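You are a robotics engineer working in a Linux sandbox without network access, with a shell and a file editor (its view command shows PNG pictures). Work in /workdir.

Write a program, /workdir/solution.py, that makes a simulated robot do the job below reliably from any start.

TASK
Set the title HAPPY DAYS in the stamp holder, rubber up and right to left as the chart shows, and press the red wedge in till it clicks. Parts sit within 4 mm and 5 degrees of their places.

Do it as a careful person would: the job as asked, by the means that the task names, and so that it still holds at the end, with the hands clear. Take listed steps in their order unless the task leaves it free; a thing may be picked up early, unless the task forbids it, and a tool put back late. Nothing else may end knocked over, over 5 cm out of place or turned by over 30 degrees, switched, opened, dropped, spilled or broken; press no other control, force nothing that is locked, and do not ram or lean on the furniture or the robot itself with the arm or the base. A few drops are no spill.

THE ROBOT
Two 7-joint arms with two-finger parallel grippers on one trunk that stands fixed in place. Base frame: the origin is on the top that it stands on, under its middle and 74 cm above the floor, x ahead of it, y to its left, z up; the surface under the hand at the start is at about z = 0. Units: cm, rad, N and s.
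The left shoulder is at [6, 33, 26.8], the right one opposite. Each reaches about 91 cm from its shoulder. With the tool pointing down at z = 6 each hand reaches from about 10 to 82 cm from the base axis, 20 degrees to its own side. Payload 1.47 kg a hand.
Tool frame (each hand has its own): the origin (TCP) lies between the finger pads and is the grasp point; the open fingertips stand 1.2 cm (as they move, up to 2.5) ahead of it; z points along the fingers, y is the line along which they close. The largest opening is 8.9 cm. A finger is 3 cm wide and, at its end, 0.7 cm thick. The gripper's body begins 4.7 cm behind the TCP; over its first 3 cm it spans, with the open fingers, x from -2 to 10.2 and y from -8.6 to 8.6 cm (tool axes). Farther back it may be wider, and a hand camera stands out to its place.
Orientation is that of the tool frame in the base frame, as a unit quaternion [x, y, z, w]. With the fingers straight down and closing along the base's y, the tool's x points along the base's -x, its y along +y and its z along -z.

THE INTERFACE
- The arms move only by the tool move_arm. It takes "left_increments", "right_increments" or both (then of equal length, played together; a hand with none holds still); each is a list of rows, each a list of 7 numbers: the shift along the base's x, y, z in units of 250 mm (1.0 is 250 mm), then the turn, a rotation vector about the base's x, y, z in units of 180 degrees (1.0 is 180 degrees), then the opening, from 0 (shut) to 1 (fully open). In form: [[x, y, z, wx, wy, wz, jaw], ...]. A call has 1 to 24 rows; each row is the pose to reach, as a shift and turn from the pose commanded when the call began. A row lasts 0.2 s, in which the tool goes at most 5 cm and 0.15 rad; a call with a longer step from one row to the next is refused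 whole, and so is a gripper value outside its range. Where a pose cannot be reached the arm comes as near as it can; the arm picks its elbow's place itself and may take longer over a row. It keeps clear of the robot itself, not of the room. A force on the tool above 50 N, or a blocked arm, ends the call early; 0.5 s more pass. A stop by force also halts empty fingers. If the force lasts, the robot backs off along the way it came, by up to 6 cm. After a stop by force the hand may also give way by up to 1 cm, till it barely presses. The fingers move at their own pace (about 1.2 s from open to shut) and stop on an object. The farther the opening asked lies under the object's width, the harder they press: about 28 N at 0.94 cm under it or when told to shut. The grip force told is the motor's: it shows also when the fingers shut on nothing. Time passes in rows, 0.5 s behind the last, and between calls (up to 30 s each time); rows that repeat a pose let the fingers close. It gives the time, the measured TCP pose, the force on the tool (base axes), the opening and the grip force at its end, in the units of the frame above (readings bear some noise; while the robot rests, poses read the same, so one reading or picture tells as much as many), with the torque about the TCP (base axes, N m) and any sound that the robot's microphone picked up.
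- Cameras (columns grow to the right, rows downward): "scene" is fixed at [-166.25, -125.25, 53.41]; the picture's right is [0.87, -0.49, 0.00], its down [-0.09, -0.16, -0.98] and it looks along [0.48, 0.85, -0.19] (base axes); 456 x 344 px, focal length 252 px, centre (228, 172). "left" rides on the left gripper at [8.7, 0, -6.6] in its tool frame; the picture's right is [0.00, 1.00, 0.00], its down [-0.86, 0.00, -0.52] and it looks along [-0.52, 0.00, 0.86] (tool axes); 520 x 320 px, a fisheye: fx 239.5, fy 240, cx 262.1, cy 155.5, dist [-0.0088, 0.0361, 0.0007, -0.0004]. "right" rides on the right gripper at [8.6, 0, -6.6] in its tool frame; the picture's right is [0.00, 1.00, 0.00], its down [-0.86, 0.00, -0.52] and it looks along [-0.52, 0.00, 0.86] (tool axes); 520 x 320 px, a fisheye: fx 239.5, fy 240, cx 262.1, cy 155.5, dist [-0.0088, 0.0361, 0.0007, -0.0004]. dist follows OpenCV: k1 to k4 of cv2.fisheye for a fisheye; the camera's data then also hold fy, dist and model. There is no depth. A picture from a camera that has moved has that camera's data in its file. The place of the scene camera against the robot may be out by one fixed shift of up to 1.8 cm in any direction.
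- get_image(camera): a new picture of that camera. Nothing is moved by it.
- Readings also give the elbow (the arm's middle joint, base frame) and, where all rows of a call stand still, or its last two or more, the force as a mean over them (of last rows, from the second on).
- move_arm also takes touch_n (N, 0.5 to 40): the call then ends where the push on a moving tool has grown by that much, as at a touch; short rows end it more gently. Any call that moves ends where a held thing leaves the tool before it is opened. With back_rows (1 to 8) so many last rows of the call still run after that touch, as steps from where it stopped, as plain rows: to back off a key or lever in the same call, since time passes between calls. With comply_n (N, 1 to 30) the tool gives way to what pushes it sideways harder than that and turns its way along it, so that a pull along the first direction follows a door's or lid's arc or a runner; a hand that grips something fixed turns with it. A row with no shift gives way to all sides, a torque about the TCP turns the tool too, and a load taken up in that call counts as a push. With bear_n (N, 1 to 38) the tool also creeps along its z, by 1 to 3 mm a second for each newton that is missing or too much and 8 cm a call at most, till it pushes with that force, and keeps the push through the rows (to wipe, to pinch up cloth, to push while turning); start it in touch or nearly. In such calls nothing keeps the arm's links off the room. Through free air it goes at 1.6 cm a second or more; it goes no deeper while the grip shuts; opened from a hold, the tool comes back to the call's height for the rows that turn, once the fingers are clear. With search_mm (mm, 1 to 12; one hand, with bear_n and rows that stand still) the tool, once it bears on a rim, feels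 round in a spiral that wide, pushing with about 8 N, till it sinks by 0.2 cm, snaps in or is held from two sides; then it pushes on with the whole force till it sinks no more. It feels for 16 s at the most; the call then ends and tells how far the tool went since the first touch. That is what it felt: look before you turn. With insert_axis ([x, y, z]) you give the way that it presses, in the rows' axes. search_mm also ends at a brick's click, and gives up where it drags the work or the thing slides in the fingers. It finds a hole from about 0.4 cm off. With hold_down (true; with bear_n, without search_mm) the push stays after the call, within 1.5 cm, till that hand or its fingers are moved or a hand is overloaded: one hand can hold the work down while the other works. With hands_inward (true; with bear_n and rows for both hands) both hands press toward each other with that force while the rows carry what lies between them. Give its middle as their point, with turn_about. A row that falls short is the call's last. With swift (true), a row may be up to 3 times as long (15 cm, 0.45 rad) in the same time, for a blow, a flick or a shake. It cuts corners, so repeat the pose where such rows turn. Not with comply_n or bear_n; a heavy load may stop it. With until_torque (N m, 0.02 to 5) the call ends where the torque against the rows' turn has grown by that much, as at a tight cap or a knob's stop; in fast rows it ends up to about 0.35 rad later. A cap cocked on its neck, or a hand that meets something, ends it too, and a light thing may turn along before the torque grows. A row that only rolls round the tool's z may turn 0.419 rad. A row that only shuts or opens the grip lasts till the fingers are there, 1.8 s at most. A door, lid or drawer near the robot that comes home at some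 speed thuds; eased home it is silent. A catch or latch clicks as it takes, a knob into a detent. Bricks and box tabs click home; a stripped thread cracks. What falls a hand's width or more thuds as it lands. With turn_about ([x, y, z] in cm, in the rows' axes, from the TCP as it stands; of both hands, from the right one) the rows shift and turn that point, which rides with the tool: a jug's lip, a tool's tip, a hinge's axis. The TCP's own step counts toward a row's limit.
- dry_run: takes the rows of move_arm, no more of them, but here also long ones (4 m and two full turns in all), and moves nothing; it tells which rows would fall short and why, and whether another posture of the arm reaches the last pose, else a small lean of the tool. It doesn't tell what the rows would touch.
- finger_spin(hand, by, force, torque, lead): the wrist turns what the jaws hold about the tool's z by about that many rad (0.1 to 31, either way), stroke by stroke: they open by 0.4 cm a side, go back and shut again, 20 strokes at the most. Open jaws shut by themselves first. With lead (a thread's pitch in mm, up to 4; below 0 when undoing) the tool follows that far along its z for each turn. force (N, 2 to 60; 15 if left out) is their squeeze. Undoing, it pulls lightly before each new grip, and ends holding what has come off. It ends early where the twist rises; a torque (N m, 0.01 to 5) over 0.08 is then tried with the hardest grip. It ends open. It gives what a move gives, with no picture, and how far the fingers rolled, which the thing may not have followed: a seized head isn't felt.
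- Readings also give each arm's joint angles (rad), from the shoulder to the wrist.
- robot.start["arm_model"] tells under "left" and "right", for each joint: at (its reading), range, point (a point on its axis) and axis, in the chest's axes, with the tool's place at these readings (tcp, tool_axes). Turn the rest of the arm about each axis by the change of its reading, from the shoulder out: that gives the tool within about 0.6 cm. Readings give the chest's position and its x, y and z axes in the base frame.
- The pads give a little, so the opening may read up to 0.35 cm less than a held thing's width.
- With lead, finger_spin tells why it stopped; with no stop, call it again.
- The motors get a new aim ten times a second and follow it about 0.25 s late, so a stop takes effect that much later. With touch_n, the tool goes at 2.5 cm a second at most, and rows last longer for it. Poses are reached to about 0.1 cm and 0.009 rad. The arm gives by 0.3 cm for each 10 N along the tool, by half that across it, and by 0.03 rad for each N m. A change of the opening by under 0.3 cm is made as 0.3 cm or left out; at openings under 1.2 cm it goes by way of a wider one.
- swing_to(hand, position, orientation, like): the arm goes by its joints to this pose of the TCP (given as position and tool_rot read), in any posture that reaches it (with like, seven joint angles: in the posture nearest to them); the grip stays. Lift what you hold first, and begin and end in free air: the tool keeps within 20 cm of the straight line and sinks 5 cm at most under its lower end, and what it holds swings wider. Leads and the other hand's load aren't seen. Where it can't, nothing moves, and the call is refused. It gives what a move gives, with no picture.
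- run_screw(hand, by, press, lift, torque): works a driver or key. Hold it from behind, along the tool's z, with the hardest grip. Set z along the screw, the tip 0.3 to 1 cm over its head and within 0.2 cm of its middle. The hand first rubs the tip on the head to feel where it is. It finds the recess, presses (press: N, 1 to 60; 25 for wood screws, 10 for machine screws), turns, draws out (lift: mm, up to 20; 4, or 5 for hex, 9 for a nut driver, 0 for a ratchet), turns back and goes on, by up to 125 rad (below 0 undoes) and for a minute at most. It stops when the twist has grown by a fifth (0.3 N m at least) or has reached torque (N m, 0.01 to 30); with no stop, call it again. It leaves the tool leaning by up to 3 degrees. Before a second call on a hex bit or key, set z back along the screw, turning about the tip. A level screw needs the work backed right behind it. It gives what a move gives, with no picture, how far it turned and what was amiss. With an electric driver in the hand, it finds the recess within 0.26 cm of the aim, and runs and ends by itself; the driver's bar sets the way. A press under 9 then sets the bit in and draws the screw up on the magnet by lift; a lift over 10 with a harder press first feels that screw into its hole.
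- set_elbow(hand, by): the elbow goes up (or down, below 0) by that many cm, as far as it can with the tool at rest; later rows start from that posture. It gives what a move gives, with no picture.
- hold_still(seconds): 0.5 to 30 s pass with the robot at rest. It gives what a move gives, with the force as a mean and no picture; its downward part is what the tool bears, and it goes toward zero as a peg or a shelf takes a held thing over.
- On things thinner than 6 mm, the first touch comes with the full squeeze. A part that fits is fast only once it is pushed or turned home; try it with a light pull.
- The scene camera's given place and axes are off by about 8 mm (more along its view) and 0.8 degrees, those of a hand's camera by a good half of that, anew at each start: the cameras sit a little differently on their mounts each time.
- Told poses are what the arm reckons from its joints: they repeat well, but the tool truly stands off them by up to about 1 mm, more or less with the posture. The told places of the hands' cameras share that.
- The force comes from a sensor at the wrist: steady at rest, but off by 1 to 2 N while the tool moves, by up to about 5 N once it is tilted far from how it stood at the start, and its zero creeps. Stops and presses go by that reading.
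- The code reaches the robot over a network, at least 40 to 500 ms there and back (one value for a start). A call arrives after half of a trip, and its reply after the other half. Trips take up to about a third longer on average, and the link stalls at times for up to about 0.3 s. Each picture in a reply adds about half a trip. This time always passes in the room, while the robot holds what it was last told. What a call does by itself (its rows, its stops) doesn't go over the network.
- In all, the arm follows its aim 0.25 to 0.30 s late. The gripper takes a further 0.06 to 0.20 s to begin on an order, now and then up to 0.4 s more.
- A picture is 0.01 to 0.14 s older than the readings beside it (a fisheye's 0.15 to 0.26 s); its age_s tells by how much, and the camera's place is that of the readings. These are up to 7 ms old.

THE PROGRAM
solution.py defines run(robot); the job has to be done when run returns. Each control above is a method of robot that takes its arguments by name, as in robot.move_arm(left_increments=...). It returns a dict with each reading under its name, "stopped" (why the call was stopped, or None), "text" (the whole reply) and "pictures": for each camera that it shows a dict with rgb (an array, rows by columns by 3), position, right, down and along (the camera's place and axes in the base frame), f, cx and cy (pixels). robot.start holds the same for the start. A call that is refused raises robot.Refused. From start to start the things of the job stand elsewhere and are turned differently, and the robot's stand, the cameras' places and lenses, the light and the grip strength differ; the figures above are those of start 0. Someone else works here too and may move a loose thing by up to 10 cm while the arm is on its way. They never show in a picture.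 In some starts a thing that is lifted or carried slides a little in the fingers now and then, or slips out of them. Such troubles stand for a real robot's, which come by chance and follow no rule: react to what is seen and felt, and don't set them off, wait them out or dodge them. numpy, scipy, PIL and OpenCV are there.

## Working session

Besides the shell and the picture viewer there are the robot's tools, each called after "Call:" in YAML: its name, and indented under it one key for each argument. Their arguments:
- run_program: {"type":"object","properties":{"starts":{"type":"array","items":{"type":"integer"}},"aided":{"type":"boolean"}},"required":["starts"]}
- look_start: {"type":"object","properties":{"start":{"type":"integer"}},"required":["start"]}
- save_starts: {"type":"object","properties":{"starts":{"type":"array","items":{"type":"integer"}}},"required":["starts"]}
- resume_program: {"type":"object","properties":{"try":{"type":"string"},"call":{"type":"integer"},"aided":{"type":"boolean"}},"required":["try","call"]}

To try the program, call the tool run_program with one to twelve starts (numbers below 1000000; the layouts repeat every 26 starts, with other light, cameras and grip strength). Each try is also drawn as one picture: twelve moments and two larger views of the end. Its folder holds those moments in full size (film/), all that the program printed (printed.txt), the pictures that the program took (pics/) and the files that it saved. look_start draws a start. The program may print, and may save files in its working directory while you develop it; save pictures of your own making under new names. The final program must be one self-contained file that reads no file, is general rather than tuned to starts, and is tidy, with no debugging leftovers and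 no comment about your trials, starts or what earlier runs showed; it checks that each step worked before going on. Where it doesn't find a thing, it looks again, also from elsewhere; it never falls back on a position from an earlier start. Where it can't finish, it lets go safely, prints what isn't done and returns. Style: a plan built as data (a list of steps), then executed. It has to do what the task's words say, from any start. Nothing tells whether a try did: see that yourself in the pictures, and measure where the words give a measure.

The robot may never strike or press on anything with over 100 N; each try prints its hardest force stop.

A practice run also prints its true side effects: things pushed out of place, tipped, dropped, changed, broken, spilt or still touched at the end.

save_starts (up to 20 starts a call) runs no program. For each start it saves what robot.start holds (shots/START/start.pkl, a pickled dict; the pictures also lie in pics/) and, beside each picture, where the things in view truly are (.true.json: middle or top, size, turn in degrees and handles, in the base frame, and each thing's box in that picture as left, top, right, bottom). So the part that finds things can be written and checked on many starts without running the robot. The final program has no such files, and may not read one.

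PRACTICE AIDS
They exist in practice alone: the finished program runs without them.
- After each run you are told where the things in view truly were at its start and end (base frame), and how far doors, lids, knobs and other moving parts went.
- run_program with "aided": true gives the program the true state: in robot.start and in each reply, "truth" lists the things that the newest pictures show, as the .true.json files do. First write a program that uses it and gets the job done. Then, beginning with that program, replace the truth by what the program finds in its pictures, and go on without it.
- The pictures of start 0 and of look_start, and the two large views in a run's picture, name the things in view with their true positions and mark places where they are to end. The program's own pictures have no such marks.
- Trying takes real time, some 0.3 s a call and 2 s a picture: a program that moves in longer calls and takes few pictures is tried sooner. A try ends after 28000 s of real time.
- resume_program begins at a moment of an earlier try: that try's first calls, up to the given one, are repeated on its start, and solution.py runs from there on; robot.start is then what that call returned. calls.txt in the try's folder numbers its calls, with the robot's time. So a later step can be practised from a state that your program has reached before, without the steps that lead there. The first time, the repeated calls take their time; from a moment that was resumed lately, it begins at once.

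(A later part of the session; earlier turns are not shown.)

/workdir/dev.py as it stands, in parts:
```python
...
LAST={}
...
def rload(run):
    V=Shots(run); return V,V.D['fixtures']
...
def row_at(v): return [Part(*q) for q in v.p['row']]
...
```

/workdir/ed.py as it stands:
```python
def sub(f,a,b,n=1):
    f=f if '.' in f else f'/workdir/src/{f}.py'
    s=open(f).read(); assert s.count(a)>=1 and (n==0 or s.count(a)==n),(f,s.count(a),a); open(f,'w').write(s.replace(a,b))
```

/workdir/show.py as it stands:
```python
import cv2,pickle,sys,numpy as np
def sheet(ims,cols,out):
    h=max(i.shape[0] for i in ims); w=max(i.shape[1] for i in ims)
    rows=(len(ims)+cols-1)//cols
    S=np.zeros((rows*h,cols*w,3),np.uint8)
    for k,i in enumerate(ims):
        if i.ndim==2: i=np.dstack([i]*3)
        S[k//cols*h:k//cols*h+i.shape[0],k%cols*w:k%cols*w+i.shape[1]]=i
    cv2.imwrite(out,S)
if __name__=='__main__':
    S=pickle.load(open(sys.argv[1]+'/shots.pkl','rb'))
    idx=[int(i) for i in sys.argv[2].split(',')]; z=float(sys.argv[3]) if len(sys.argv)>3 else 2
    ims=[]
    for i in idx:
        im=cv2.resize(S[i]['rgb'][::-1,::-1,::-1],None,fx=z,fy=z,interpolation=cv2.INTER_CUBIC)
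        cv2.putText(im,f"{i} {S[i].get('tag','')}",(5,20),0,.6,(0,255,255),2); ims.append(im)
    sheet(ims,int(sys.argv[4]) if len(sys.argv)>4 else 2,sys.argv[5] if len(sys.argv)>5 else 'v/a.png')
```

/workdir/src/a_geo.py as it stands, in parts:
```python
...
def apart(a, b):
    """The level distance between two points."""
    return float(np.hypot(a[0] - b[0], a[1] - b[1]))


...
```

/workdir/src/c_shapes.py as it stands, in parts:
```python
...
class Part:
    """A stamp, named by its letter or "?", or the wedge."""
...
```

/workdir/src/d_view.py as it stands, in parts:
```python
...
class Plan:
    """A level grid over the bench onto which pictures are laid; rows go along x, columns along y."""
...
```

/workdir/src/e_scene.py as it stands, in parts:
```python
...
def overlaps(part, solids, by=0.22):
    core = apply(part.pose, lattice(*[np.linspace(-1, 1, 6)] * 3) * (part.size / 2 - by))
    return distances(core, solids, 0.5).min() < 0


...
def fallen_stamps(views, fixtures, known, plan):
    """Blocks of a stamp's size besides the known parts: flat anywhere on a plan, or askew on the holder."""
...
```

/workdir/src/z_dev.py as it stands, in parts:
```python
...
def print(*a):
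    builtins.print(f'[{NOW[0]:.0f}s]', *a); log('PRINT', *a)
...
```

```bash
cd /workdir && grep -n "#6[0-9]\]" runs/022_start72/log.txt | grep -v "swing\|glide" | cut -c1-260 | head -12; cat > t51.py <<'E'
from dev import *
V,F=rload('022_start72'); c=np.array([43.2,1.4,2.8])
rng=np.random.default_rng(0)
for a,b in ((37,40),(40,50),(62,65),(87,90)):
  W=V[a:b]
  for k in range(4):
    cc=c+rng.normal(size=3)*.15
    LAST.clear(); P=fallen_stamps(W,F,row_at(W[0]),Plan(cc-4,cc+4,.2))
    q=[q for q in LAST.get('fall',[]) if apart(q[0][:3,3],c)<1.2]
    print(a,[(p.name,p.at) for p in P],[(x[0][:3,3],np.round(x[1:4],2)) for x in q])
E
OMP_NUM_THREADS=1 python3 t51.py; sed -n 1,107p src/c_shapes.py
```

```text
270:   . [507s #60] travel r [29.8, -4.0, 22.2] F [-0.5, 0.4, 0.3] w 8.84 q [0.7, -0.0, 0.1, 2.1, 0.3, 1.4, -2.5]  
271:[507s #61] bench [('wedge', [35.6, 29.1, 3.0], 1), ('Y', [32.6, 24.9, 3.0], 1), ('V', [25.6, 24.9, 3.0], 1), ('S', [27.2, -20.4, 3.0], 1), ('B', [32.6, 13.9, 3.0], 1), ('O', [32.5, -29.0, 3.0], 1), ('R', [39.5, -21.0, 3.0], 1), ('?', [43.2, 1.5, 3.1], 0)] 
272:   . [533s #61] travel r [39.01, 1.43, 12.85] F [-0.2, -0.3, -0.2] w 8.84 q [0.7, 0.1, 0.1, 2.3, -0.3, 0.6, -2.0]  
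273:   . [538s #62] travel r [43.16, -2.73, 12.85] F [-0.1, 0.1, 0.0] w 8.84 q [0.7, 0.1, -0.1, 2.3, 0.3, 0.7, 1.9]  
274:   . [541s #63] travel r [32.76, -10.53, 21.03] F [-0.2, 0.0, 0.0] w 8.84 q [0.7, -0.4, 0.0, 2.5, 0.0, 1.1, 1.9]  
275:   . [544s #63] travel r [32.86, -10.49, 20.96] F [-0.3, -0.1, -0.1] w 8.84 q [0.7, -0.4, -0.0, 2.5, -0.0, 1.1, 0.6]  
276:   . [546s #63] travel r [47.44, 1.41, 12.91] F [-0.4, 0.2, 0.1] w 8.84 q [0.6, 0.5, 0.0, 1.7, 0.1, 1.2, 0.6]  
277:[546s #64] noted [] [([1.0, -1.0], 'B', 0.43, 0.01), ([0.0, 0.0], 'H', 0.0, 0.0), ([0.79, 0.12], 'Y', 0.42, 0.02), ([-0.94, 0.94], 'B', 0.45, 0.0), ([0.0, 0.0], 'H', 0.0, 0.0), ([1.0, -1.0], 'P', 0.62, 0.04), ([0.0, -0.45], 'H', 0.0, 0.0), ([1.0, -1.0], 'B
278:   . [549s #64] set_jaws r [47.42, 1.41, 12.9] F [-0.5, 0.2, 0.2] w 8.84 q [0.6, 0.5, 0.0, 1.7, 0.1, 1.2, 0.6]  
279:   . [552s #64] travel r [32.82, -10.43, 21.0] F [-0.3, -0.1, -0.1] w 8.84 q [0.7, -0.4, 0.0, 2.5, 0.0, 1.1, 0.6]  
280:   . [554s #64] travel r [40.5, -39.12, 22.52] F [-0.4, -0.2, 0.1] w 8.84 q [-0.2, -0.4, 0.0, 2.4, 0.0, 1.1, 1.9]  
281:   . [555s #64] travel r [38.13, -37.2, 22.51] F [-0.2, 0.0, 0.2] w 8.84 q [-0.1, -0.5, 0.0, 2.5, -0.1, 1.1, 1.9]  
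37 [('?', array([43.18,  1.54,  2.92]))] [(array([43.03,  1.52,  2.6 ]), array([0.44, 0.17, 0.04])), (array([43.49,  1.51,  3.05]), array([0.34, 0.11, 0.21])), (array([42.81,  1.23,  2.3 ]), array([0.24, 0.05, 0.32]))]
37 [('?', array([43.21,  1.53,  2.91]))] [(array([43.04,  1.52,  2.6 ]), array([0.44, 0.17, 0.04])), (array([43.49,  1.5 ,  3.05]), array([0.34, 0.11, 0.21])), (array([42.8 ,  1.24,  2.3 ]), array([0.24, 0.05, 0.32]))]
37 [('?', array([43.19,  1.53,  2.91]))] [(array([43.03,  1.52,  2.6 ]), array([0.44, 0.17, 0.04])), (array([43.49,  1.51,  3.05]), array([0.34, 0.11, 0.21])), (array([42.82,  1.24,  2.3 ]), array([0.25, 0.05, 0.31]))]
37 [('?', array([43.19,  1.54,  2.91]))] [(array([43.02,  1.52,  2.6 ]), array([0.44, 0.17, 0.04])), (array([43.49,  1.51,  3.05]), array([0.34, 0.11, 0.21])), (array([42.83,  1.24,  2.3 ]), array([0.24, 0.05, 0.32]))]
40 [] [(array([43.1 ,  1.61,  2.6 ]), array([0.34, 0.12, 0.1 ])), (array([43.33,  0.88,  2.3 ]), array([0.27, 0.04, 0.22])), (array([42.12,  1.52,  3.05]), array([0.16, 0.05, 0.46])), (array([43.68,  1.27,  3.05]), array([0.19, 0.04, 0.18]))]
40 [] [(array([43.03,  1.31,  2.6 ]), array([0.34, 0.11, 0.1 ])), (array([43.69,  1.27,  3.05]), array([0.19, 0.04, 0.18])), (array([42.11,  1.52,  3.05]), array([0.16, 0.05, 0.46]))]
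40 [] [(array([43.09,  1.61,  2.6 ]), array([0.34, 0.12, 0.1 ])), (array([43.3 ,  0.91,  2.3 ]), array([0.27, 0.04, 0.22])), (array([42.11,  1.51,  3.05]), array([0.16, 0.05, 0.46])), (array([43.68,  1.27,  3.05]), array([0.19, 0.04, 0.18]))]
40 [] [(array([43.09,  1.61,  2.6 ]), array([0.34, 0.12, 0.1 ])), (array([43.26,  1.36,  2.3 ]), array([0.26, 0.  , 0.25])), (array([43.67,  1.27,  3.05]), array([0.19, 0.04, 0.18])), (array([42.14,  1.52,  3.05]), array([0.16, 0.05, 0.45]))]
62 [('?', array([43.25,  1.48,  2.91]))] [(array([43.  ,  1.67,  2.6 ]), array([0.43, 0.18, 0.01])), (array([42.99,  0.95,  3.05]), array([0.23, 0.06, 0.21]))]
62 [] [(array([42.99,  0.93,  3.05]), array([0.23, 0.06, 0.21])), (array([43.55,  1.01,  3.05]), array([0.24, 0.06, 0.2 ]))]
62 [('?', array([43.25,  1.49,  2.9 ]))] [(array([42.99,  1.66,  2.6 ]), array([0.43, 0.18, 0.01])), (array([43.  ,  0.94,  3.05]), array([0.23, 0.06, 0.21])), (array([43.71,  1.  ,  3.05]), array([0.23, 0.05, 0.21]))]
62 [('?', array([43.25,  1.49,  2.89]))] [(array([43.  ,  1.67,  2.6 ]), array([0.43, 0.18, 0.01])), (array([43.54,  1.02,  3.05]), array([0.23, 0.06, 0.2 ])), (array([42.99,  0.95,  3.05]), array([0.23, 0.06, 0.21]))]
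87 [] [(array([42.78,  0.83,  3.05]), array([0.21, 0.04, 0.23])), (array([43.58,  1.08,  3.05]), array([0.22, 0.05, 0.2 ])), (array([42.6 ,  1.61,  2.6 ]), array([0.3 , 0.03, 0.07]))]
87 [] [(array([42.29,  0.77,  2.6 ]), array([0.22, 0.12, 0.01])), (array([42.77,  0.83,  3.05]), array([0.21, 0.04, 0.23])), (array([43.58,  1.05,  3.05]), array([0.22, 0.05, 0.2 ])), (array([42.07,  1.56,  2.6 ]), array([ 0.2 , -0.05,  0.1 ]))]
87 [('?', array([43.27,  1.46,  2.89]))] [(array([42.97,  1.62,  2.6 ]), array([0.42, 0.18, 0.01])), (array([42.79,  0.9 ,  3.05]), array([0.22, 0.07, 0.23])), (array([43.25,  1.02,  3.05]), array([0.2 , 0.04, 0.2 ])), (array([44.1 ,  0.69,  2.6 ]), array([0.25, 0.09, 0.07]))]
87 [] [(array([42.29,  0.77,  2.6 ]), array([0.22, 0.12, 0.01])), (array([42.79,  0.89,  3.05]), array([0.22, 0.08, 0.23]))]


# ------------------------------------------------------------ known shapes
# A thing's own frame: x along the row toward its start, y toward the letters' heads, z up.
# Parts have their origin in the middle, fixtures on the mat under their middle.

STAMP = np.array([1.8, 2.4, 3.3])
WEDGE = np.array([1.2, 2.3, 3.1])
WEDGE_PROFILE = ((0.3, -1.52), (0.55, -0.4), (0.55, 1.52), (-0.55, 1.52), (-0.55, -0.4), (-0.3, -1.52))
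FACE_Z = 1.6
MAT_Z, FLOOR_Z, RAIL_Z = 1.4, 2.55, 4.0
CHANNEL_HALF = np.array([9.75, 1.28])
HALF_TURN, END_FOR_END = pose(rot=turn("z", 180)), pose(rot=turn("x", 180))

OPEN = 8.9
PAD_HALF = 1.5
CAMERA_AT = np.array([8.65, 0.0, -6.6])
CAMERA_ALONG = np.array([-0.517, 0.0, 0.856])


def both_sides(axis, *boxes):
    """Boxes (low, high) together with their mirror images along an axis."""
    flip = np.where(np.arange(3) == axis, -1, 1)
    return [np.sort(np.multiply(box, sign), 0) for sign in (1, flip) for box in boxes]


FIXTURES = {
    "board": [((-42, -16.5, -MAT_Z), (42, 16.5, 0))],
    "holder": both_sides(0, ((9.75, -2.05, 0), (10.95, 2.05, 2.6)), ((8.9, -2.9, 0), (11.8, 2.9, 0.9)))
    + both_sides(1, ((-9.75, 1.3, 0), (9.75, 1.78, 2.6)), ((-2, 2.1, 0), (2, 2.9, 0.9)))
    + [((-9.75, -1.3, 0), (9.75, 1.3, FLOOR_Z - MAT_Z))],
    "chart": [((-16, -4.2, 0), (16, 4.2, 0.5))],
    "stand": [((-2, -1.8, 0), (2, 1.8, 0.4))] + both_sides(0, ((0.65, -1.4, 0), (1.25, 1.4, 1.8))),
}
CHART_CARD = pose((0, 0.09, 6.55), turn("x", 60.5)), np.array([16, 6.95, 0.2])


def tip_ahead(opening):
    """How far the fingertips stand ahead of the TCP: they ride on links 5.5 cm long."""
    return float(np.sqrt(5.5 ** 2 - (opening / 2 - 0.9) ** 2) - 3.0)


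def finger_boxes(opening):
    """Tip, blade, knuckle and link of both fingers as (low, high) corners in the tool frame."""
    pad, tip = opening / 2, tip_ahead(opening)
    return both_sides(1, ((-1.5, pad, tip - 0.8), (1.5, pad + 0.72, tip)),
                      ((-1.6, pad, tip - 4.0), (1.6, pad + 1.4, tip - 0.8)),
                      ((-1.7, pad, tip - 5.4), (1.7, pad + 2.4, tip - 4.0)),
                      ((-1.9, 1.0, tip - 8.5), (1.9, pad + 3.8, tip - 5.4)))


def solid(t, low, high):
    """A box in the frame t as (its own frame, half its size)."""
    return t @ pose(np.add(low, high) / 2), np.subtract(high, low) / 2


def fixture_solids(fixtures):
    card = fixtures["chart"] @ CHART_CARD[0], CHART_CARD[1]
    return [card] + [solid(t, *box) for name, t in fixtures.items() for box in FIXTURES[name]]


def distances(points, solids, most=2.0):
    """How far each point is outside the nearest box, up to most; below 0 inside."""
    out = np.full(len(points), most)
    low, high = points.min(0) - most, points.max(0) + most
    for frame, half in solids:
        reach = np.abs(frame[:3, :3]) @ half
        if (frame[:3, 3] + reach > low).all() and (frame[:3, 3] - reach < high).all():
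            beyond = np.abs(frame[:3, :3].T @ (points - frame[:3, 3]).T) - half[:, None]
            out = np.minimum(out, np.sqrt((np.maximum(beyond, 0) ** 2).sum(0)) + np.minimum(beyond.max(0), 0))
    return out


@dataclass(eq=False)
class Part:
    """A stamp, named by its letter or "?", or the wedge."""

    name: str
    pose: np.ndarray
    sure: bool = True  # it is known which end is its top
    checked: bool = False  # it has been seen well enough to be gripped
    lead: float = 0.0  # how much better its letter has fitted this way round than after a half turn

    @property
    def size(self):
        return WEDGE if self.name == "wedge" else STAMP

    @property
    def at(self):
        return self.pose[:3, 3]

    @property
    def solid(self):
        return self.pose, self.size / 2

    @property
    def corners(self):
        return apply(self.pose, corners(-self.size / 2, self.size / 2))

    @property
    def upright(self):
        return self.pose[2, 2] > 0.85

    def add_lead(self, lead):
        """Weigh one more sighting of its way round, and turn the pose if the sum speaks against it."""
        total = self.lead + lead
        self.pose, self.lead = self.pose if total >= 0 else self.pose @ HALF_TURN, abs(total)
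```

```bash
cd /workdir && cp -r src src_bak_022 && python3 - <<'E'
from ed import sub
sub('e_scene','if not overlaps(Part("?", t), solids, 0.4)][:30]','if not overlaps(Part("?", t), solids, 0.55)][:30]')
E
OMP_NUM_THREADS=1 python3 t51.py | cut -c1-150
```

```text
37 [('?', array([43.18,  1.54,  2.92]))] [(array([43.03,  1.52,  2.6 ]), array([0.44, 0.17, 0.04])), (array([43.49,  1.51,  3.05]), array([0.34, 0.11,
37 [('?', array([43.21,  1.53,  2.91]))] [(array([43.04,  1.52,  2.6 ]), array([0.44, 0.17, 0.04])), (array([43.49,  1.5 ,  3.05]), array([0.34, 0.11,
37 [('?', array([43.19,  1.53,  2.91]))] [(array([43.03,  1.52,  2.6 ]), array([0.44, 0.17, 0.04])), (array([43.49,  1.51,  3.05]), array([0.34, 0.11,
37 [('?', array([43.19,  1.54,  2.91]))] [(array([43.02,  1.52,  2.6 ]), array([0.44, 0.17, 0.04])), (array([43.49,  1.51,  3.05]), array([0.34, 0.11,
40 [] [(array([43.1 ,  1.61,  2.6 ]), array([0.34, 0.12, 0.1 ])), (array([43.33,  0.88,  2.3 ]), array([0.27, 0.04, 0.22])), (array([43.67,  0.55,  2.
40 [] [(array([43.03,  1.31,  2.6 ]), array([0.34, 0.11, 0.1 ])), (array([43.33,  0.9 ,  2.3 ]), array([0.27, 0.04, 0.22])), (array([43.69,  1.27,  3.
40 [] [(array([43.09,  1.61,  2.6 ]), array([0.34, 0.12, 0.1 ])), (array([43.3 ,  0.91,  2.3 ]), array([0.27, 0.04, 0.22])), (array([42.11,  1.51,  3.
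40 [] [(array([43.09,  1.61,  2.6 ]), array([0.34, 0.12, 0.1 ])), (array([43.26,  1.36,  2.3 ]), array([0.26, 0.  , 0.25])), (array([43.67,  1.27,  3.
62 [('?', array([43.25,  1.48,  2.91]))] [(array([43.  ,  1.67,  2.6 ]), array([0.43, 0.18, 0.01])), (array([43.56,  1.01,  3.05]), array([0.24, 0.06,
62 [('?', array([43.25,  1.47,  2.91]))] [(array([42.99,  1.67,  2.6 ]), array([0.43, 0.18, 0.01])), (array([42.99,  0.93,  3.05]), array([0.23, 0.06,
62 [('?', array([43.25,  1.49,  2.9 ]))] [(array([42.99,  1.66,  2.6 ]), array([0.43, 0.18, 0.01])), (array([43.  ,  0.94,  3.05]), array([0.23, 0.06,
62 [('?', array([43.25,  1.49,  2.89]))] [(array([43.  ,  1.67,  2.6 ]), array([0.43, 0.18, 0.01])), (array([43.54,  1.02,  3.05]), array([0.23, 0.06,
87 [('?', array([43.27,  1.47,  2.88]))] [(array([42.97,  1.62,  2.6 ]), array([0.42, 0.18, 0.01])), (array([42.78,  0.83,  3.05]), array([0.21, 0.04,
87 [('?', array([43.28,  1.45,  2.88]))] [(array([42.96,  1.62,  2.6 ]), array([0.42, 0.18, 0.01])), (array([42.29,  0.77,  2.6 ]), array([0.22, 0.12,
87 [('?', array([43.27,  1.46,  2.89]))] [(array([42.97,  1.62,  2.6 ]), array([0.42, 0.18, 0.01])), (array([42.79,  0.9 ,  3.05]), array([0.22, 0.07,
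87 [('?', array([43.27,  1.48,  2.88]))] [(array([42.97,  1.62,  2.6 ]), array([0.42, 0.18, 0.02])), (array([42.29,  0.77,  2.6 ]), array([0.22, 0.12,
```

```bash
cd /workdir && python3 - <<'E'
from ed import sub
sub('h_job','point, 13.0)','point, 15.0)')
E
time OMP_NUM_THREADS=1 timeout 570 python3 t27.py 022 | cut -c1-3800
```

```text
s33 11 12 P 0.42 0.17 0.03 0.0 3.0 ?0R | s33 11 12 S 0.47 0.17 0.01 0.0 0.0 ?0R | s33 36 3 S 0.49 0.26 0.01 0.0 0.0 ?1R | s33 39 3 P 0.42 0.22 0.04 0.0 0.0 P1R | s33 44 3 P 0.54 0.26 0.04 0.0 0.0 P1R | s33 70 3 S 0.51 0.27 0.0 0.0 0.0 S1R | s67 11 12 A 0.48 0.21 0.01 0.0 1.0 ?0R | s67 37 3 A 0.52 0.27 0.02 0.0 0.0 ?1R | s67 41 3 A 0.61 0.28 0.01 0.0 0.0 A1R | s68 11 12 Y 0.42 0.16 0.04 0.0 1.0 ?1R | s68 39 2 Y 0.49 0.27 0.03 0.0 0.0 ?1R | s68 43 3 Y 0.6 0.31 0.04 0.0 0.0 Y1R | s72 49 10 A 0.34 0.11 0.11 0.0 2.0 MISS | s72 61 12 A 0.38 0.16 0.04 0.0 0.0 ?0F | s72 64 3 A 0.43 0.18 0.01 0.0 0.0 ?1F | s72 74 10 A 0.34 0.11 0.09 0.0 1.0 MISS | s72 86 12 A 0.36 0.12 0.04 0.0 0.0 MISS | s72 89 3 A 0.42 0.18 0.01 0.0 0.0 ?1F | s72 93 3 A 0.57 0.27 0.01 0.0 0.0 A1F | s73 11 12 P 0.51 0.2 0.0 0.0 0.0 ?0R | s73 11 12 A 0.46 0.16 0.0 0.0 2.0 ?0R | s73 29 3 P 0.53 0.24 0.01 0.0 0.0 ?1R | s73 29 3 A 0.48 0.24 0.03 0.0 1.0 ?1R | s73 33 3 A 0.45 0.23 0.04 0.0 1.0 A1R | s73 36 3 P 0.55 0.24 0.01 0.0 0.0 P1R | s73 65 3 A 0.59 0.29 0.03 0.0 0.0 A1R | s74 11 12 S 0.45 0.19 0.01 0.0 3.0 ?1R | s74 60 2 S 0.44 0.22 0.01 0.0 0.0 ?1R | s74 64 3 S 0.59 0.28 0.01 0.0 0.0 S1R | s75 11 12 A 0.38 0.15 0.04 0.0 4.0 ?0R | s75 11 12 A 0.4 0.15 0.02 0.0 3.0 ?1R | s75 18 2 A 0.4 0.18 0.03 0.0 0.0 ?1R | s75 21 3 A 0.42 0.21 0.04 0.0 0.0 ?1R | s75 26 3 A 0.57 0.28 0.04 0.0 0.0 A1R | s75 51 3 A 0.54 0.25 0.02 0.0 0.0 A1R
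100 false 0 kept
s72 49 10 [-7.2, -6.3, 6.6] 0.55 0.17 0.11 1.0 24.0  | s72 49 10 [-4.6, -6.5, 3.9] 0.56 0.1 0.1 1.0 22.0  | s72 74 10 [-6.6, -5.8, 7.6] 0.56 0.1 0.17 1.0 25.0  | s72 86 12 [-7.8, -6.7, 3.0] 0.51 0.14 0.08 1.0 20.0  | s72 74 10 [-4.5, -6.3, 3.7] 0.55 0.09 0.1 1.0 22.0  | s72 49 10 [-3.8, -6.4, 2.8] 0.5 0.12 0.13 0.0 1.0  | s72 74 10 [-8.2, -6.3, 2.8] 0.49 0.13 0.13 0.0 5.0  | s70 11 12 [8.1, -6.6, 2.1] 0.49 0.12 0.06 0.0 0.0  | s68 11 12 [-7.8, -6.6, 3.0] 0.53 0.07 0.09 1.0 22.0  | s73 11 12 [-8.2, -6.5, 2.1] 0.46 0.14 0.09 0.0 1.0  | s72 11 12 [-7.7, -6.6, 3.0] 0.49 0.11 0.08 1.0 21.0  | s72 74 10 [-3.8, -6.3, 2.8] 0.5 0.1 0.14 0.0 2.0  | s68 11 12 [-8.2, -6.5, 2.0] 0.46 0.13 0.09 0.0 2.0  | s76 11 12 [7.9, -6.6, 2.9] 0.52 0.07 0.06 1.0 31.0 
real	3m24.553s
user	6m17.523s
sys	0m3.338s
```

```bash
cd /workdir && cat src/a_geo.py src/b_kin.py && cut -c1-150 src/c_glyphs.py
```

```text
import contextlib
import itertools
from collections import Counter
from dataclasses import dataclass, replace
from functools import cached_property, lru_cache, partial

import cv2
import numpy as np
from scipy import ndimage
from scipy.optimize import least_squares
from scipy.spatial.transform import Rotation

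TITLE = "HAPPY*DAYS"
ROW = (*TITLE, "wedge")
HANDS = ("left", "right")
OTHER = {"left": "right", "right": "left"}
UP = np.array([0.0, 0.0, 1.0])


# ---------------------------------------------------------------- geometry

def turn(axis, degrees):
    return Rotation.from_euler(axis, degrees, degrees=True).as_matrix()


def rotvec(w):
    return cv2.Rodrigues(np.asarray(w, float))[0]


def angle_of(rot):
    return Rotation.from_matrix(rot).as_rotvec()


def pose(position=(0, 0, 0), rot=np.eye(3)):
    out = np.eye(4)
    out[:3, :3], out[:3, 3] = rot, position
    return out


def inv(t):
    return pose(-t[:3, :3].T @ t[:3, 3], t[:3, :3].T)


def apply(t, points):
    return np.asarray(points, float) @ t[:3, :3].T + t[:3, 3]


def shifted(t, by):
    return pose(t[:3, 3] + by, t[:3, :3])


def heading(v):
    return float(np.degrees(np.arctan2(v[1], v[0])))


def unit(v):
    return v / np.maximum(np.linalg.norm(v, axis=-1, keepdims=True), 1e-12)


def tool_rot(yaw, pitch=0.0):
    """Fingers down, the camera looking toward yaw; pitch raises the camera's side."""
    return turn("z", yaw) @ np.diag([-1.0, 1.0, -1.0]) @ turn("y", pitch)


def tipped_up(rot, side):
    """A turn tipped by the least angle that makes one of its own directions point up."""
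    now = rot @ side
    return rotvec(unit(np.cross(now, UP)) * np.arccos(np.clip(now[2], -1, 1))) @ rot


def squared(rot):
    axis = np.abs(rot[2]).argmax()
    return tipped_up(rot, np.eye(3)[axis] * np.sign(rot[2, axis]))


def corners(low, high):
    return np.array(list(itertools.product(*zip(low, high))), float)


def carry(poses, points):
    """Points (n, 3) under each of the poses (k, 4, 4): (k, n, 3)."""
    return points @ poses[:, :3, :3].transpose(0, 2, 1) + poses[:, None, :3, 3]


def nudged(t, twists):
    """A pose under each twist: a shift and a turn about its own origin, in base axes."""
    out = np.repeat(t[None], len(twists), 0)
    out[:, :3, :3] = Rotation.from_rotvec(twists[:, 3:]).as_matrix() @ t[:3, :3]
    out[:, :3, 3] += twists[:, :3]
    return out


def free_moves(cm, degrees):
    return np.diag([cm] * 3 + [np.radians(degrees)] * 3)


def flat_moves(cm, degrees):
    return free_moves(cm, degrees)[[0, 1, 5]]


def lattice(*axes):
    return np.stack(np.meshgrid(*axes, indexing="ij"), -1).reshape(-1, len(axes))


def polish(score, start, moves, rounds=7):
    """Climb a score of poses from start along the given twists; gives the pose and its score."""
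    n = len(moves)
    probes = lattice(*[(0.0, -1.0, 1.0)] * n)
    probes = probes[np.abs(probes).sum(1) <= 2]
    i, j = np.triu_indices(n)
    solver = np.linalg.pinv(np.c_[probes, probes[:, i] * probes[:, j], np.ones(len(probes))])
    here, size, best = start, 1.0, (start, -np.inf)
    for _ in range(rounds):
        poses = nudged(here, size * probes @ moves)
        values = score(poses)
        top = int(np.argmax(values))
        if values[top] > best[1]:
            best = poses[top], float(values[top])
        terms = solver @ values
        curve = np.zeros((n, n))
        curve[i, j] = terms[n:-1]
        curve += curve.T
        here = best[0]
        if np.linalg.eigvalsh(curve)[-1] < -1e-9 and values[top] >= best[1]:
            step = -np.linalg.solve(curve, terms[:n])
            length = np.abs(step).max()
            here = nudged(poses[0], (size * step * min(1.0, 2.0 / (length + 1e-9)) @ moves)[None])[0]
            size *= 0.5 if length < 1 else 1.0
        elif top == 0 or values[top] < best[1]:
            size *= 0.5
        if size < 0.1:
            break
    return best


def best(fits):
    return max(fits, key=lambda fit: fit[1], default=(None, -np.inf))


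def comb(score, start, reach, step, yaws, tries=1):
    """The best of level shifts and turns of a pose, after polishing the most promising ones."""
    span = np.arange(-reach, reach + 1e-6, step)
    poses = nudged(start, lattice(span, span, [0], [0], [0], np.radians(yaws)))
    moves = flat_moves(step / 2, (yaws[1] - yaws[0]) / 3)
    return best(polish(score, t, moves, 5) for t in poses[np.argsort(-score(poses))[:tries]])


def apart(a, b):
    """The level distance between two points."""
    return float(np.hypot(a[0] - b[0], a[1] - b[1]))


def alike(a, b, cm, rad):
    """Whether two poses are within a level distance and an angle of each other."""
    return apart(a[:3, 3], b[:3, 3]) < cm and np.linalg.norm(angle_of(a[:3, :3] @ b[:3, :3].T)) < rad


def pierced(eye, points, frame, half):
    """Which lines of sight from an eye to points pass through a box."""
    back = inv(frame)
    start = apply(back, eye)
    run = apply(back, points) - start + 1e-9
    a, b = (-half - start) / run, (half - start) / run
    return np.maximum(np.minimum(a, b).max(-1), 0) < np.minimum(np.maximum(a, b).min(-1), 1)


def solve(misses, start, step=0.01):
    """Least squares that shrugs off outliers."""
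    def slopes(x):
        here = misses(x)
        return np.array([(misses(x + d) - here) / step for d in np.eye(len(x)) * step]).T

    rough = least_squares(misses, start, slopes, loss="soft_l1", max_nfev=15).x
    return least_squares(misses, rough, slopes, loss="cauchy", max_nfev=15).x


# -------------------------------------------------------------- kinematics

ROLL_LIMIT = 2.84


class Arm:
    """The joint chain of one arm, for choosing postures with the elbow up."""

    def __init__(self, model, chest):
        self.at = np.array(model["at"])
        self.range = np.array(model["range"])
        self.points = apply(chest, model["point"])
        self.axes = unit(np.array(model["axis"]) @ chest[:3, :3].T)
        self.tool = chest @ pose(model["tcp"], Rotation.from_matrix(np.array(model["tool_axes"]).T).as_matrix())
        self.shoulder = self.points[0]

    def forward(self, q):
        rot, shift = np.eye(3), np.zeros(3)
        points, axes = np.empty((7, 3)), np.empty((7, 3))
        for i in range(7):
            points[i], axes[i] = rot @ self.points[i] + shift, rot @ self.axes[i]
            rot = rot @ rotvec(self.axes[i] * (q[i] - self.at[i]))
            shift = points[i] - rot @ self.points[i]
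        return pose(shift, rot) @ self.tool, points, axes

    def solve(self, target, seed):
        """Joint angles for a tool pose, with the upper arm's twist kept as in seed."""
        q, free = np.array(seed, float), [0, 1, 3, 4, 5, 6]
        for _ in range(40):
            tool, points, axes = self.forward(q)
            miss = np.r_[(target[:3, 3] - tool[:3, 3]) / 30, cv2.Rodrigues(target[:3, :3] @ tool[:3, :3].T)[0][:, 0]]
            if np.abs(miss).max() < 5e-4:
                return q
            jac = np.vstack([np.cross(axes, tool[:3, 3] - points).T / 30, axes.T])[:, free]
            step = np.linalg.solve(jac.T @ jac + 1e-4 * np.eye(6), jac.T @ miss)
            q[free] += step * min(1.0, 0.4 / np.abs(step).max())
        return None

    def margin(self, q):
        return float(np.minimum(q - self.range[:, 0], self.range[:, 1] - q).min())

    def postures(self, target):
        """Postures that reach a pose, the most natural one first."""
        seed = np.array([0.0, 0.0, 0.0, 1.9, 0.0, 1.24, 0.0])
        wrist = target[:3, 3] - 24 * target[:3, 2]
        swing = heading(wrist - self.shoulder) - heading(self.forward(seed)[0][:3, 3] - self.shoulder)
        seed[0] = np.radians(swing) * np.sign(self.axes[0, 2])
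        tool, _, axes = self.forward(seed)
        seed[6] = np.radians(heading(target[:3, 1]) - heading(tool[:3, 1])) * np.sign(axes[6, 2])
        for twist in (0.0, 0.35, -0.35, 0.7, -0.7):
            seed[2] = twist
            q = self.solve(target, seed)
            if q is not None:
                q[[4, 6]] = (q[[4, 6]] + np.pi) % (2 * np.pi) - np.pi
                if self.margin(q) > 0.12 and abs(q[6]) < ROLL_LIMIT:
                    yield q


# The inked outlines of the rubber faces as x y pairs in 0.1 mm; "/" begins a hole.
OUTLINES = {
    "H": "30 16 30 50 14 56 14 83 79 83 79 56 61 50 61 -50 79 -56 79 -83 14 -83 14 -56 30 -50 30 -14 -30 -14 "
         "-30 -50 -14 -56 -14 -83 -79 -83 -79 -56 -61 -50 -61 50 -79 56 -79 83 -14 83 -14 56 -30 50 -30 16",
    "A": "-8 85 -16 73 -61 -43 -66 -49 -77 -52 -77 -81 -22 -81 -17 -73 -17 -57 -24 -48 -24 -42 -8 -36 15 -37 24 "
         "-42 16 -59 19 -81 73 -81 77 -75 77 -57 73 -52 64 -49 57 -38 24 47 27 53 41 60 40 80 31 86 / 0 20 11 0 9 "
         "-6 1 -9 -11 -5 -7 13",
    "P": "-50 73 -68 53 -72 34 -70 15 -63 -1 -44 -18 -21 -25 4 -27 12 -32 14 -42 11 -48 -9 -57 -9 -77 -1 -81 63 "
         "-80 67 -73 66 -59 52 -48 49 -38 50 42 54 51 66 57 66 78 56 83 -5 84 -36 80 / -25 48 -11 54 4 54 11 50 14 "
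         "43 14 15 10 6 -14 4 -28 12 -34 32",
    "Y": "-76 83 -77 54 -65 51 -59 45 -19 -21 -21 -50 -44 -57 -43 -82 -32 -85 35 -83 38 -59 33 -54 22 -53 16 -49 "
         "15 -20 56 44 63 51 75 55 74 80 69 83 14 83 10 74 10 59 16 44 4 24 -6 18 -23 46 -15 57 -17 81",
    "*": "3 70 -5 66 -14 44 -24 31 -69 21 -68 15 -38 -17 -44 -57 -42 -64 -35 -63 -2 -46 10 -49 35 -63 42 -63 44 "
         "-53 39 -17 71 17 66 23 27 29 19 38",
    "D": "-56 64 -68 48 -77 31 -77 -27 -61 -53 -45 -68 -19 -78 12 -81 73 -79 77 -71 75 -57 62 -50 58 -42 58 45 64 "
         "54 76 62 77 74 73 81 64 84 -11 83 -38 76 / 6 55 19 53 24 46 24 -43 19 -51 11 -52 -13 -50 -28 -41 -38 -26 "
         "-42 -9 -39 23 -34 36 -20 49",
    "S": "-40 73 -48 67 -53 56 -53 38 -48 31 -30 29 -18 47 -3 52 15 48 21 35 9 21 -31 11 -53 -4 -60 -20 -61 -40 "
         "-53 -61 -37 -75 -13 -83 26 -81 51 -73 59 -60 58 -43 51 -30 34 -31 21 -51 6 -55 -16 -51 -23 -41 -23 -33 "
         "-17 -22 -9 -16 37 -3 53 9 59 29 53 55 38 71 11 80 -14 80",
    "B": "-55 70 -65 55 -66 41 -63 29 -51 15 -49 8 -65 -7 -72 -26 -70 -46 -62 -63 -46 -75 -26 -80 62 -81 73 -76 77 "
         "-71 76 -61 60 -51 54 -40 53 37 56 50 74 62 76 72 74 78 65 83 -18 83 -42 78 / -29 -19 -13 -11 13 -12 18 "
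         "-24 16 -48 7 -52 -22 -48 -32 -35 / -24 47 -10 54 12 53 17 42 16 22 8 17 -6 17 -19 21 -27 32",
    "O": "-15 83 -43 73 -65 51 -77 23 -76 -21 -63 -50 -43 -71 -18 -80 10 -81 38 -71 59 -51 73 -15 73 15 58 52 41 "
         "71 11 83 / -13 52 12 51 22 46 34 31 39 17 40 0 36 -23 26 -40 11 -50 -8 -51 -28 -44 -39 -31 -44 -15 -45 6 "
         "-39 31 -28 45",
    "R": "-52 71 -65 53 -68 30 -63 12 -43 -8 -41 -15 -56 -45 -65 -51 -77 -53 -77 -79 -37 -78 -29 -70 -6 -26 4 -19 "
         "14 -22 17 -37 14 -47 0 -57 -1 -71 3 -78 36 -81 70 -79 73 -75 73 -60 68 -53 57 -49 54 -40 53 28 56 51 72 "
         "60 71 80 58 84 -14 84 -33 81 / -21 52 4 56 16 51 18 24 13 11 -11 11 -24 18 -29 29 -29 41",
    "V": "-76 83 -77 56 -64 49 -59 42 -13 -77 -5 -83 8 -82 18 -68 61 45 77 54 77 81 68 84 20 84 16 81 14 59 22 48 "
         "22 40 4 -10 -3 -17 -9 -11 -27 41 -26 48 -17 61 -19 80 -27 84",
}
```

```bash
cd /workdir && cat src/d_view.py
```

```text
# ---------------------------------------------------------------- pictures

class View:
    """One picture of a hand camera, with the place that it was taken from."""

    def __init__(self, picture, hand, tool, opening, mount=None):
        self.hand, self.tool, self.opening = hand, tool, opening
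        self.rgb = np.asarray(picture["rgb"], np.float32)
        self.focal = np.array([picture["f"], picture.get("fy", picture["f"])], np.float32)
        self.centre = np.array([picture["cx"], picture["cy"]], np.float32)
        self.dist = [float(k) for k in picture["dist"]] if picture.get("model") == "fisheye" else None
        axes = np.array([picture["right"], picture["down"], picture["along"]]).T
        self.told = pose(picture["position"], Rotation.from_matrix(axes).as_matrix())
        self.screens = []
        self.remount(mount)

    def remount(self, mount):
        """Use a correction of the camera's told place, and mask the gripper out."""
        self.camera = self.told if mount is None else self.told @ mount
        self.eye = self.camera[:3, 3]
        hidden = np.zeros(self.rgb.shape[:2], np.uint8)
        for low, high in finger_boxes(self.opening):
            outline = cv2.convexHull(self.project(apply(self.tool, corners(low, high))))
            cv2.fillConvexPoly(hidden, np.round(outline).astype(np.int32), 1)
        grow = 25 if mount is None else 5
        hidden = cv2.dilate(hidden, np.ones((grow, grow), np.uint8))
        hidden[-16:] = 1
        if self.dist:
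            rows, cols = np.indices(hidden.shape)
            hidden[np.hypot(cols - self.centre[0], rows - self.centre[1]) > 1.06 * self.focal[0]] = 1
        self.clear = 1 - hidden.astype(np.float32)

    def project(self, points, camera=None):
        camera = self.camera if camera is None else camera
        local = ((points - camera[:3, 3]) @ camera[:3, :3]).astype(np.float32)
        if self.dist is None:
            scale = 1 / np.maximum(local[..., 2], 1e-3)
        else:
            radius = np.sqrt(local[..., 0] ** 2 + local[..., 1] ** 2) + 1e-9
            angle = np.arctan2(radius, local[..., 2])
            a2, k = angle * angle, self.dist
            scale = angle * (1 + a2 * (k[0] + a2 * (k[1] + a2 * (k[2] + a2 * k[3])))) / radius
            scale = np.where(angle < 1.5, scale, 9 / radius)
        return local[..., :2] * scale[..., None] * self.focal + self.centre

    def sample(self, image, points):
        pixels = self.project(points)
        flat = pixels.reshape(-1, pixels.shape[-2], 2)
        return cv2.remap(image, flat, None, cv2.INTER_LINEAR).reshape(pixels.shape[:-1] + image.shape[2:])

    def sees(self, points):
        seen = self.sample(self.clear, points) > 0.99
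        for frame, half in self.screens:
            seen &= ~pierced(self.eye, points, frame, half)
        return seen

    def zoom(self, point, direction):
        """Pixels for each cm along a direction at a point."""
        ends = self.project(np.array([point - 0.5 * direction, point + 0.5 * direction]))
        return float(np.linalg.norm(ends[1] - ends[0])) + 1e-6

    @cached_property
    def red(self):
        return cv2.GaussianBlur(self.rgb[..., 0], (0, 0), 0.6)

    @cached_property
    def smooth(self):
        return cv2.GaussianBlur(self.rgb, (0, 0), 0.8)

    @cached_property
    def green(self):
        """1 where the mat shows, 0 elsewhere."""
        r, g, _ = cv2.split(self.smooth)
        return np.clip((g - r) / (g + r + 10) * 12, 0, 1)

    @cached_property
    def crimson(self):
        """1 on the red of the wedge and of the holder's end."""
        r, g, b = cv2.split(self.smooth)
        return np.clip(((r + b - 2 * g) / (r + g + 10) - 0.12) / 0.16, 0, 1) * (r > 1.1 * b)

    @cached_property
    def warm(self):
        """1 on wood and rubber, 0 on the mat and on grey or white things."""
        r, g, b = cv2.split(self.smooth)
        return np.clip((r - np.minimum(g, b)) / (r + 10) * 8, 0, 1) * (1 - self.green)

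    @cached_property
    def slopes(self):
        """Products of the colour gradients (xx, xy, yy), without the mat's grid lines."""
        opened = cv2.morphologyEx(self.smooth, cv2.MORPH_OPEN, np.ones((5, 5), np.uint8))
        mat = cv2.erode(self.green, np.ones((3, 3), np.uint8))[..., None]
        image = np.sqrt(self.smooth + mat * (opened - self.smooth) + 4)
        level = cv2.blur(image, (7, 7)).mean(2, keepdims=True) * (1 + 2 * mat)
        gx, gy = (cv2.Scharr(image, -1, *order) / (16 * level) for order in ((1, 0), (0, 1)))
        return np.dstack([(gx * gx).sum(2), (gx * gy).sum(2), (gy * gy).sum(2)])


class Plan:
    """A level grid over the bench onto which pictures are laid; rows go along x, columns along y."""

    def __init__(self, low, high, step):
        self.low, self.step = np.array(low[:2], float), step
        self.xy = np.stack(np.meshgrid(np.arange(low[0], high[0], step), np.arange(low[1], high[1], step),
                                       indexing="ij"), -1)

    def at(self, z):
        return np.dstack([self.xy, np.broadcast_to(z, self.xy.shape[:2])])

    def covers(self, point):
        return (self.low <= point[:2]).all() and (point[:2] <= self.xy[-1, -1]).all()

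    def disc(self, cm):
        size = 2 * int(round(cm / self.step / 2)) + 1
        return cv2.getStructuringElement(cv2.MORPH_ELLIPSE, (size, size))

    def peaks(self, values, least, apart):
        found = np.argwhere((values >= cv2.dilate(values, self.disc(2 * apart))) & (values > least))
        return [tuple(p) for p in found[np.argsort(-values[tuple(found.T)])]]


class Edges:
    """Sample points on straight edges of a shape, each with the normals of its two faces."""

    def __init__(self, lines, spacing):
        rows = [(a + (b - a) * (k + 0.5) / n, unit(b - a), first, second)
                for a, b, first, second in np.array(lines, float)
                for n in [max(3, int(np.linalg.norm(b - a) / spacing))] for k in range(n)]
        self.points, self.tangents, self.first, self.second = np.array(rows).transpose(1, 0, 2)

    def traces(self, views, poses):
        """For each view: the samples' pixels, their normals in the picture, weights and faces in sight."""
        points, ahead = carry(poses, self.points), carry(poses, self.points + 0.2 * self.tangents)
        for view in views:
            eye = np.einsum("kji,kj->ki", poses[:, :3, :3], view.eye - poses[:, :3, 3])
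            faces = sum((eye @ side.T > (self.points * side).sum(1)).astype(np.int8) for side in (self.first, self.second))
            pixels = view.project(points)
            run = view.project(ahead) - pixels
            length = np.sqrt(run[..., 0] ** 2 + run[..., 1] ** 2) + 1e-6
            weight = length * (cv2.remap(view.clear, pixels, None, cv2.INTER_LINEAR) > 0.99)
            yield view, pixels, np.dstack([run[..., 1] / length, -run[..., 0] / length]), weight, faces

    def score(self, views, poses):
        """The mean strength (0 to 1) of the picture's edges along these, for each pose."""
        total, count = np.zeros(len(poses)), np.full(len(poses), 1e-6)
        for view, pixels, normals, weight, faces in self.traces(views, poses):
            nx, ny = normals[..., 0], normals[..., 1]
            xx, xy, yy = cv2.split(cv2.remap(view.slopes, pixels, None, cv2.INTER_LINEAR))
            across = np.sqrt(np.maximum(xx * nx * nx + 2 * xy * nx * ny + yy * ny * ny, 0))
            strength = np.maximum(across - np.sqrt(np.maximum(xx + yy - across ** 2, 0)), 0)
            total += (weight * (faces > 0) * strength / (strength + 0.15)).sum(1)
            count += (weight * (faces > 0)).sum(1)
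        return total / count

    def red_outline(self, views, poses, width=1.5):
        """How far (0 to 1) the picture is red just inside the shape's outline and not outside it."""
        total, count = np.zeros(len(poses)), np.full(len(poses), 1e-6)
        for view, pixels, normals, weight, faces in self.traces(views, poses):
            middle = view.project(poses[:, None, :3, 3])
            out = np.float32(width) * normals * np.sign(((pixels - middle) * normals).sum(2, keepdims=True))
            inner, outer = (cv2.remap(view.crimson, at, None, cv2.INTER_LINEAR) for at in (pixels - out, pixels + out))
            total += (weight * (faces == 1) * (inner - outer)).sum(1)
            count += (weight * (faces == 1)).sum(1)
        return total / count


def box_lines(low, high, top_only=False):
    """The edges of a box as (start, end, normal, normal)."""
    lines, ends, axes = [], np.array([low, high], float), np.eye(3)
    for along, (a, b) in enumerate(((1, 2), (0, 2), (0, 1))):
        for side_a, side_b in itertools.product((0, 1), repeat=2):
            if not top_only or (b == 2 and side_b):
                line = ends.copy()
                line[:, a], line[:, b] = ends[side_a, a], ends[side_b, b]
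                lines.append((*line, axes[a] * (2 * side_a - 1), axes[b] * (2 * side_b - 1)))
    return lines


def prism_lines(profile, half):
    """The edges of a prism along y over an anticlockwise profile of (x, z) corners."""
    ring = np.insert(np.array(profile, float), 1, 0, axis=1)
    ahead, across = np.roll(ring, -1, 0), np.array([0.0, 1.0, 0.0])
    normals = unit(np.cross(across, ahead - ring))
    return ([(a - half * across, a + half * across, n, m) for a, n, m in zip(ring, normals, np.roll(normals, 1, 0))]
            + [(a + s * half * across, b + s * half * across, n, s * across) for a, b, n in zip(ring, ahead, normals) for s in (-1, 1)])


STAMP_EDGES = Edges(box_lines(-STAMP / 2, (0.9, 1.2, 1.52)), 0.45)
WEDGE_EDGES = Edges(prism_lines(WEDGE_PROFILE, 1.13), 0.3)
WEDGE_TOP = Edges(box_lines((-0.55, -1.13, 0), (0.55, 1.13, 1.6), top_only=True), 0.2)


# ----------------------------------------------------------------- letters

LETTERS = list(OUTLINES)
INK_PX = 40


@lru_cache(maxsize=None)
def ink(letter):
    """The inked part of a rubber face on a canvas 4 cm square; rows go along x, columns along y."""
    canvas = np.zeros((16 * INK_PX, 16 * INK_PX), np.uint8)
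    loops = [np.array(loop.split(), float).reshape(-1, 2)[:, ::-1] / 100 for loop in OUTLINES[letter].split("/")]
    cv2.fillPoly(canvas, [np.round((loop + 2) * 4 * INK_PX - 0.5).astype(np.int32) for loop in loops], 1)
    return cv2.resize(canvas.astype(np.float32), None, fx=0.25, fy=0.25, interpolation=cv2.INTER_AREA)


def ink_at(letter, xy, blur):
    soft = ndimage.gaussian_filter(ink(letter), np.multiply(blur, INK_PX))
    return ndimage.map_coordinates(soft, np.moveaxis((xy + 2) * INK_PX - 0.5, -1, 0), order=1)


class Rubber:
    """A stamp's lettered face, compared with pictures by correlation."""

    def __init__(self):
        self.points = lattice(np.arange(-0.75, 0.76, 0.1), np.arange(-1.05, 1.06, 0.1), [FACE_Z])
        self.shading = np.linalg.qr(self.points)[0]

    def plain(self, values):
        return unit(values - values @ self.shading @ self.shading.T)

    @lru_cache(maxsize=None)
    def template(self, letter, blur):
        return self.plain(-ink_at(letter, self.points[:, :2], blur))

    def sight(self, view, t, masked):
        """How a view shows the face of a stamp at t: (view, weight, blur), or None."""
        middle = apply(t, FACE_Z * UP)
        if unit(view.eye - middle) @ t[:3, 2] < 0.3 or masked and view.sees(apply(t, self.points)).mean() < 0.95:
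            return None
        zoom = np.array([view.zoom(middle, t[:3, k]) for k in (0, 1)])
        if zoom.min() < 3.0:
            return None
        return view, float(zoom.prod()), tuple(np.round(np.hypot(1.0 / zoom, 0.03) * 50) / 50)

    def sights(self, views, t, masked=True):
        found = filter(None, (self.sight(view, t, masked) for view in views))
        return sorted(found, key=lambda sight: -sight[1])[:4]

    def score(self, sights, letter, poses):
        points = carry(poses, self.points)
        total = sum(weight * self.plain(view.sample(view.red, points)) @ self.template(letter, blur)
                    for view, weight, blur in sights)
        return total / sum(sight[1] for sight in sights) if sights else np.zeros(len(poses))

    def match(self, sights, letter, poses):
        """The score where each view takes the pose that suits it, since views never agree exactly."""
        total = sum(sight[1] * self.score([sight], letter, poses).max() for sight in sights)
        return float(total / sum(sight[1] for sight in sights)) if sights else 0.0


RUBBER = Rubber()
BANK_STEP, BANK_HALF, BANK_YAWS = 0.125, 11, np.arange(0, 360, 10)


@lru_cache(maxsize=None)
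def letter_bank():
    """Every letter at every turn as filters for a plan, with the face's outline at each turn."""
    span = np.arange(-BANK_HALF, BANK_HALF + 1) * BANK_STEP
    local = np.array([lattice(span, span) @ turn("z", yaw)[:2, :2] for yaw in BANK_YAWS])
    inside = (np.abs(local) < (0.78, 1.08)).all(2).astype(np.float32)
    filters = np.array([-ink_at(letter, local, (0.11, 0.11)) * inside for letter in LETTERS])
    filters -= inside * filters.sum(2, keepdims=True) / inside.sum(1, keepdims=True)
    return unit(filters).astype(np.float32), inside


def rubbery(sight, letter, t):
    """Whether a face has the colours of dark ink on pink rubber, unlike wood, shadow or red print."""
    view, _, blur = sight
    colours, shade = view.sample(view.smooth, apply(t, RUBBER.points)) + 1, RUBBER.template(letter, blur)
    pad = np.log(colours[shade >= np.percentile(shade, 70)].mean(0))
    dark = np.log(colours[shade <= np.percentile(shade, 15)].mean(0))
    drop = pad - dark
    return bool(pad @ (1, -2, 1) > -0.02 and dark @ (1, -2, 1) > 0.1 and drop[0] > max(0.2, 0.72 * drop[1]))


def spot_letters(view, height):
    """Rubber faces that look up in one view, taken to lie at a height: (letter, pose, score)."""
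    reach = min(1.25 * (view.eye[2] - height), 34.0)
    plan = Plan(view.eye - reach, view.eye + reach, BANK_STEP)
    pixels = view.project(plan.at(height))
    r, g, _ = cv2.split(cv2.remap(view.smooth, pixels, None, cv2.INTER_LINEAR))
    red = cv2.remap(view.red, pixels, None, cv2.INTER_LINEAR)
    usable = cv2.erode(cv2.remap(view.clear, pixels, None, cv2.INTER_LINEAR), plan.disc(1.5)) > 0.99
    strokes = 1 - (r + 4) / (cv2.morphologyEx(r, cv2.MORPH_CLOSE, plan.disc(1.2)) + 4)
    strokes = cv2.GaussianBlur(strokes * (r > 0.85 * g), (0, 0), 0.45 / BANK_STEP)
    usable &= cv2.GaussianBlur(r - 1.04 * g, (0, 0), 0.4 / BANK_STEP) > 0
    filters, inside = letter_bank()
    slack, side, found = 4, 2 * BANK_HALF + 1, []
    padded = np.pad(red, BANK_HALF + slack, mode="edge")
    for i, j in plan.peaks(strokes * usable, 0.07, 0.9)[:70]:
        window = padded[i:i + side + 2 * slack, j:j + side + 2 * slack]
        cuts = np.lib.stride_tricks.sliding_window_view(window - window.mean(), (side, side)).reshape(-1, side * side).T
        spread = inside @ cuts ** 2 - (inside @ cuts) ** 2 / inside.sum(1, keepdims=True)
        match = filters @ cuts / np.sqrt(np.maximum(spread, 1.0))
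        letter, yaw, cut = np.unravel_index(np.argmax(match), match.shape)
        if match[letter, yaw, cut] > 0.72:
            xy = plan.xy[i, j] + (np.array(divmod(cut, 2 * slack + 1)) - slack) * BANK_STEP
            t = pose((*xy, height - FACE_Z), turn("z", BANK_YAWS[yaw]))
            sights = RUBBER.sights([view], t)
            if sights:
                t, value = polish(lambda p: RUBBER.score(sights, LETTERS[letter], p), t, flat_moves(0.06, 4), 3)
                if value > 0.78 and rubbery(sights[0], LETTERS[letter], t):
                    found.append((LETTERS[letter], t, value))
    return found


def slid_to(view, t, z):
    """The stamp's pose with its middle at height z and its face on the same line of sight."""
    face = t[:3, 3] + FACE_Z * UP
    return shifted(t, (face - view.eye) * (z - t[2, 3]) / (face[2] - view.eye[2]))
```

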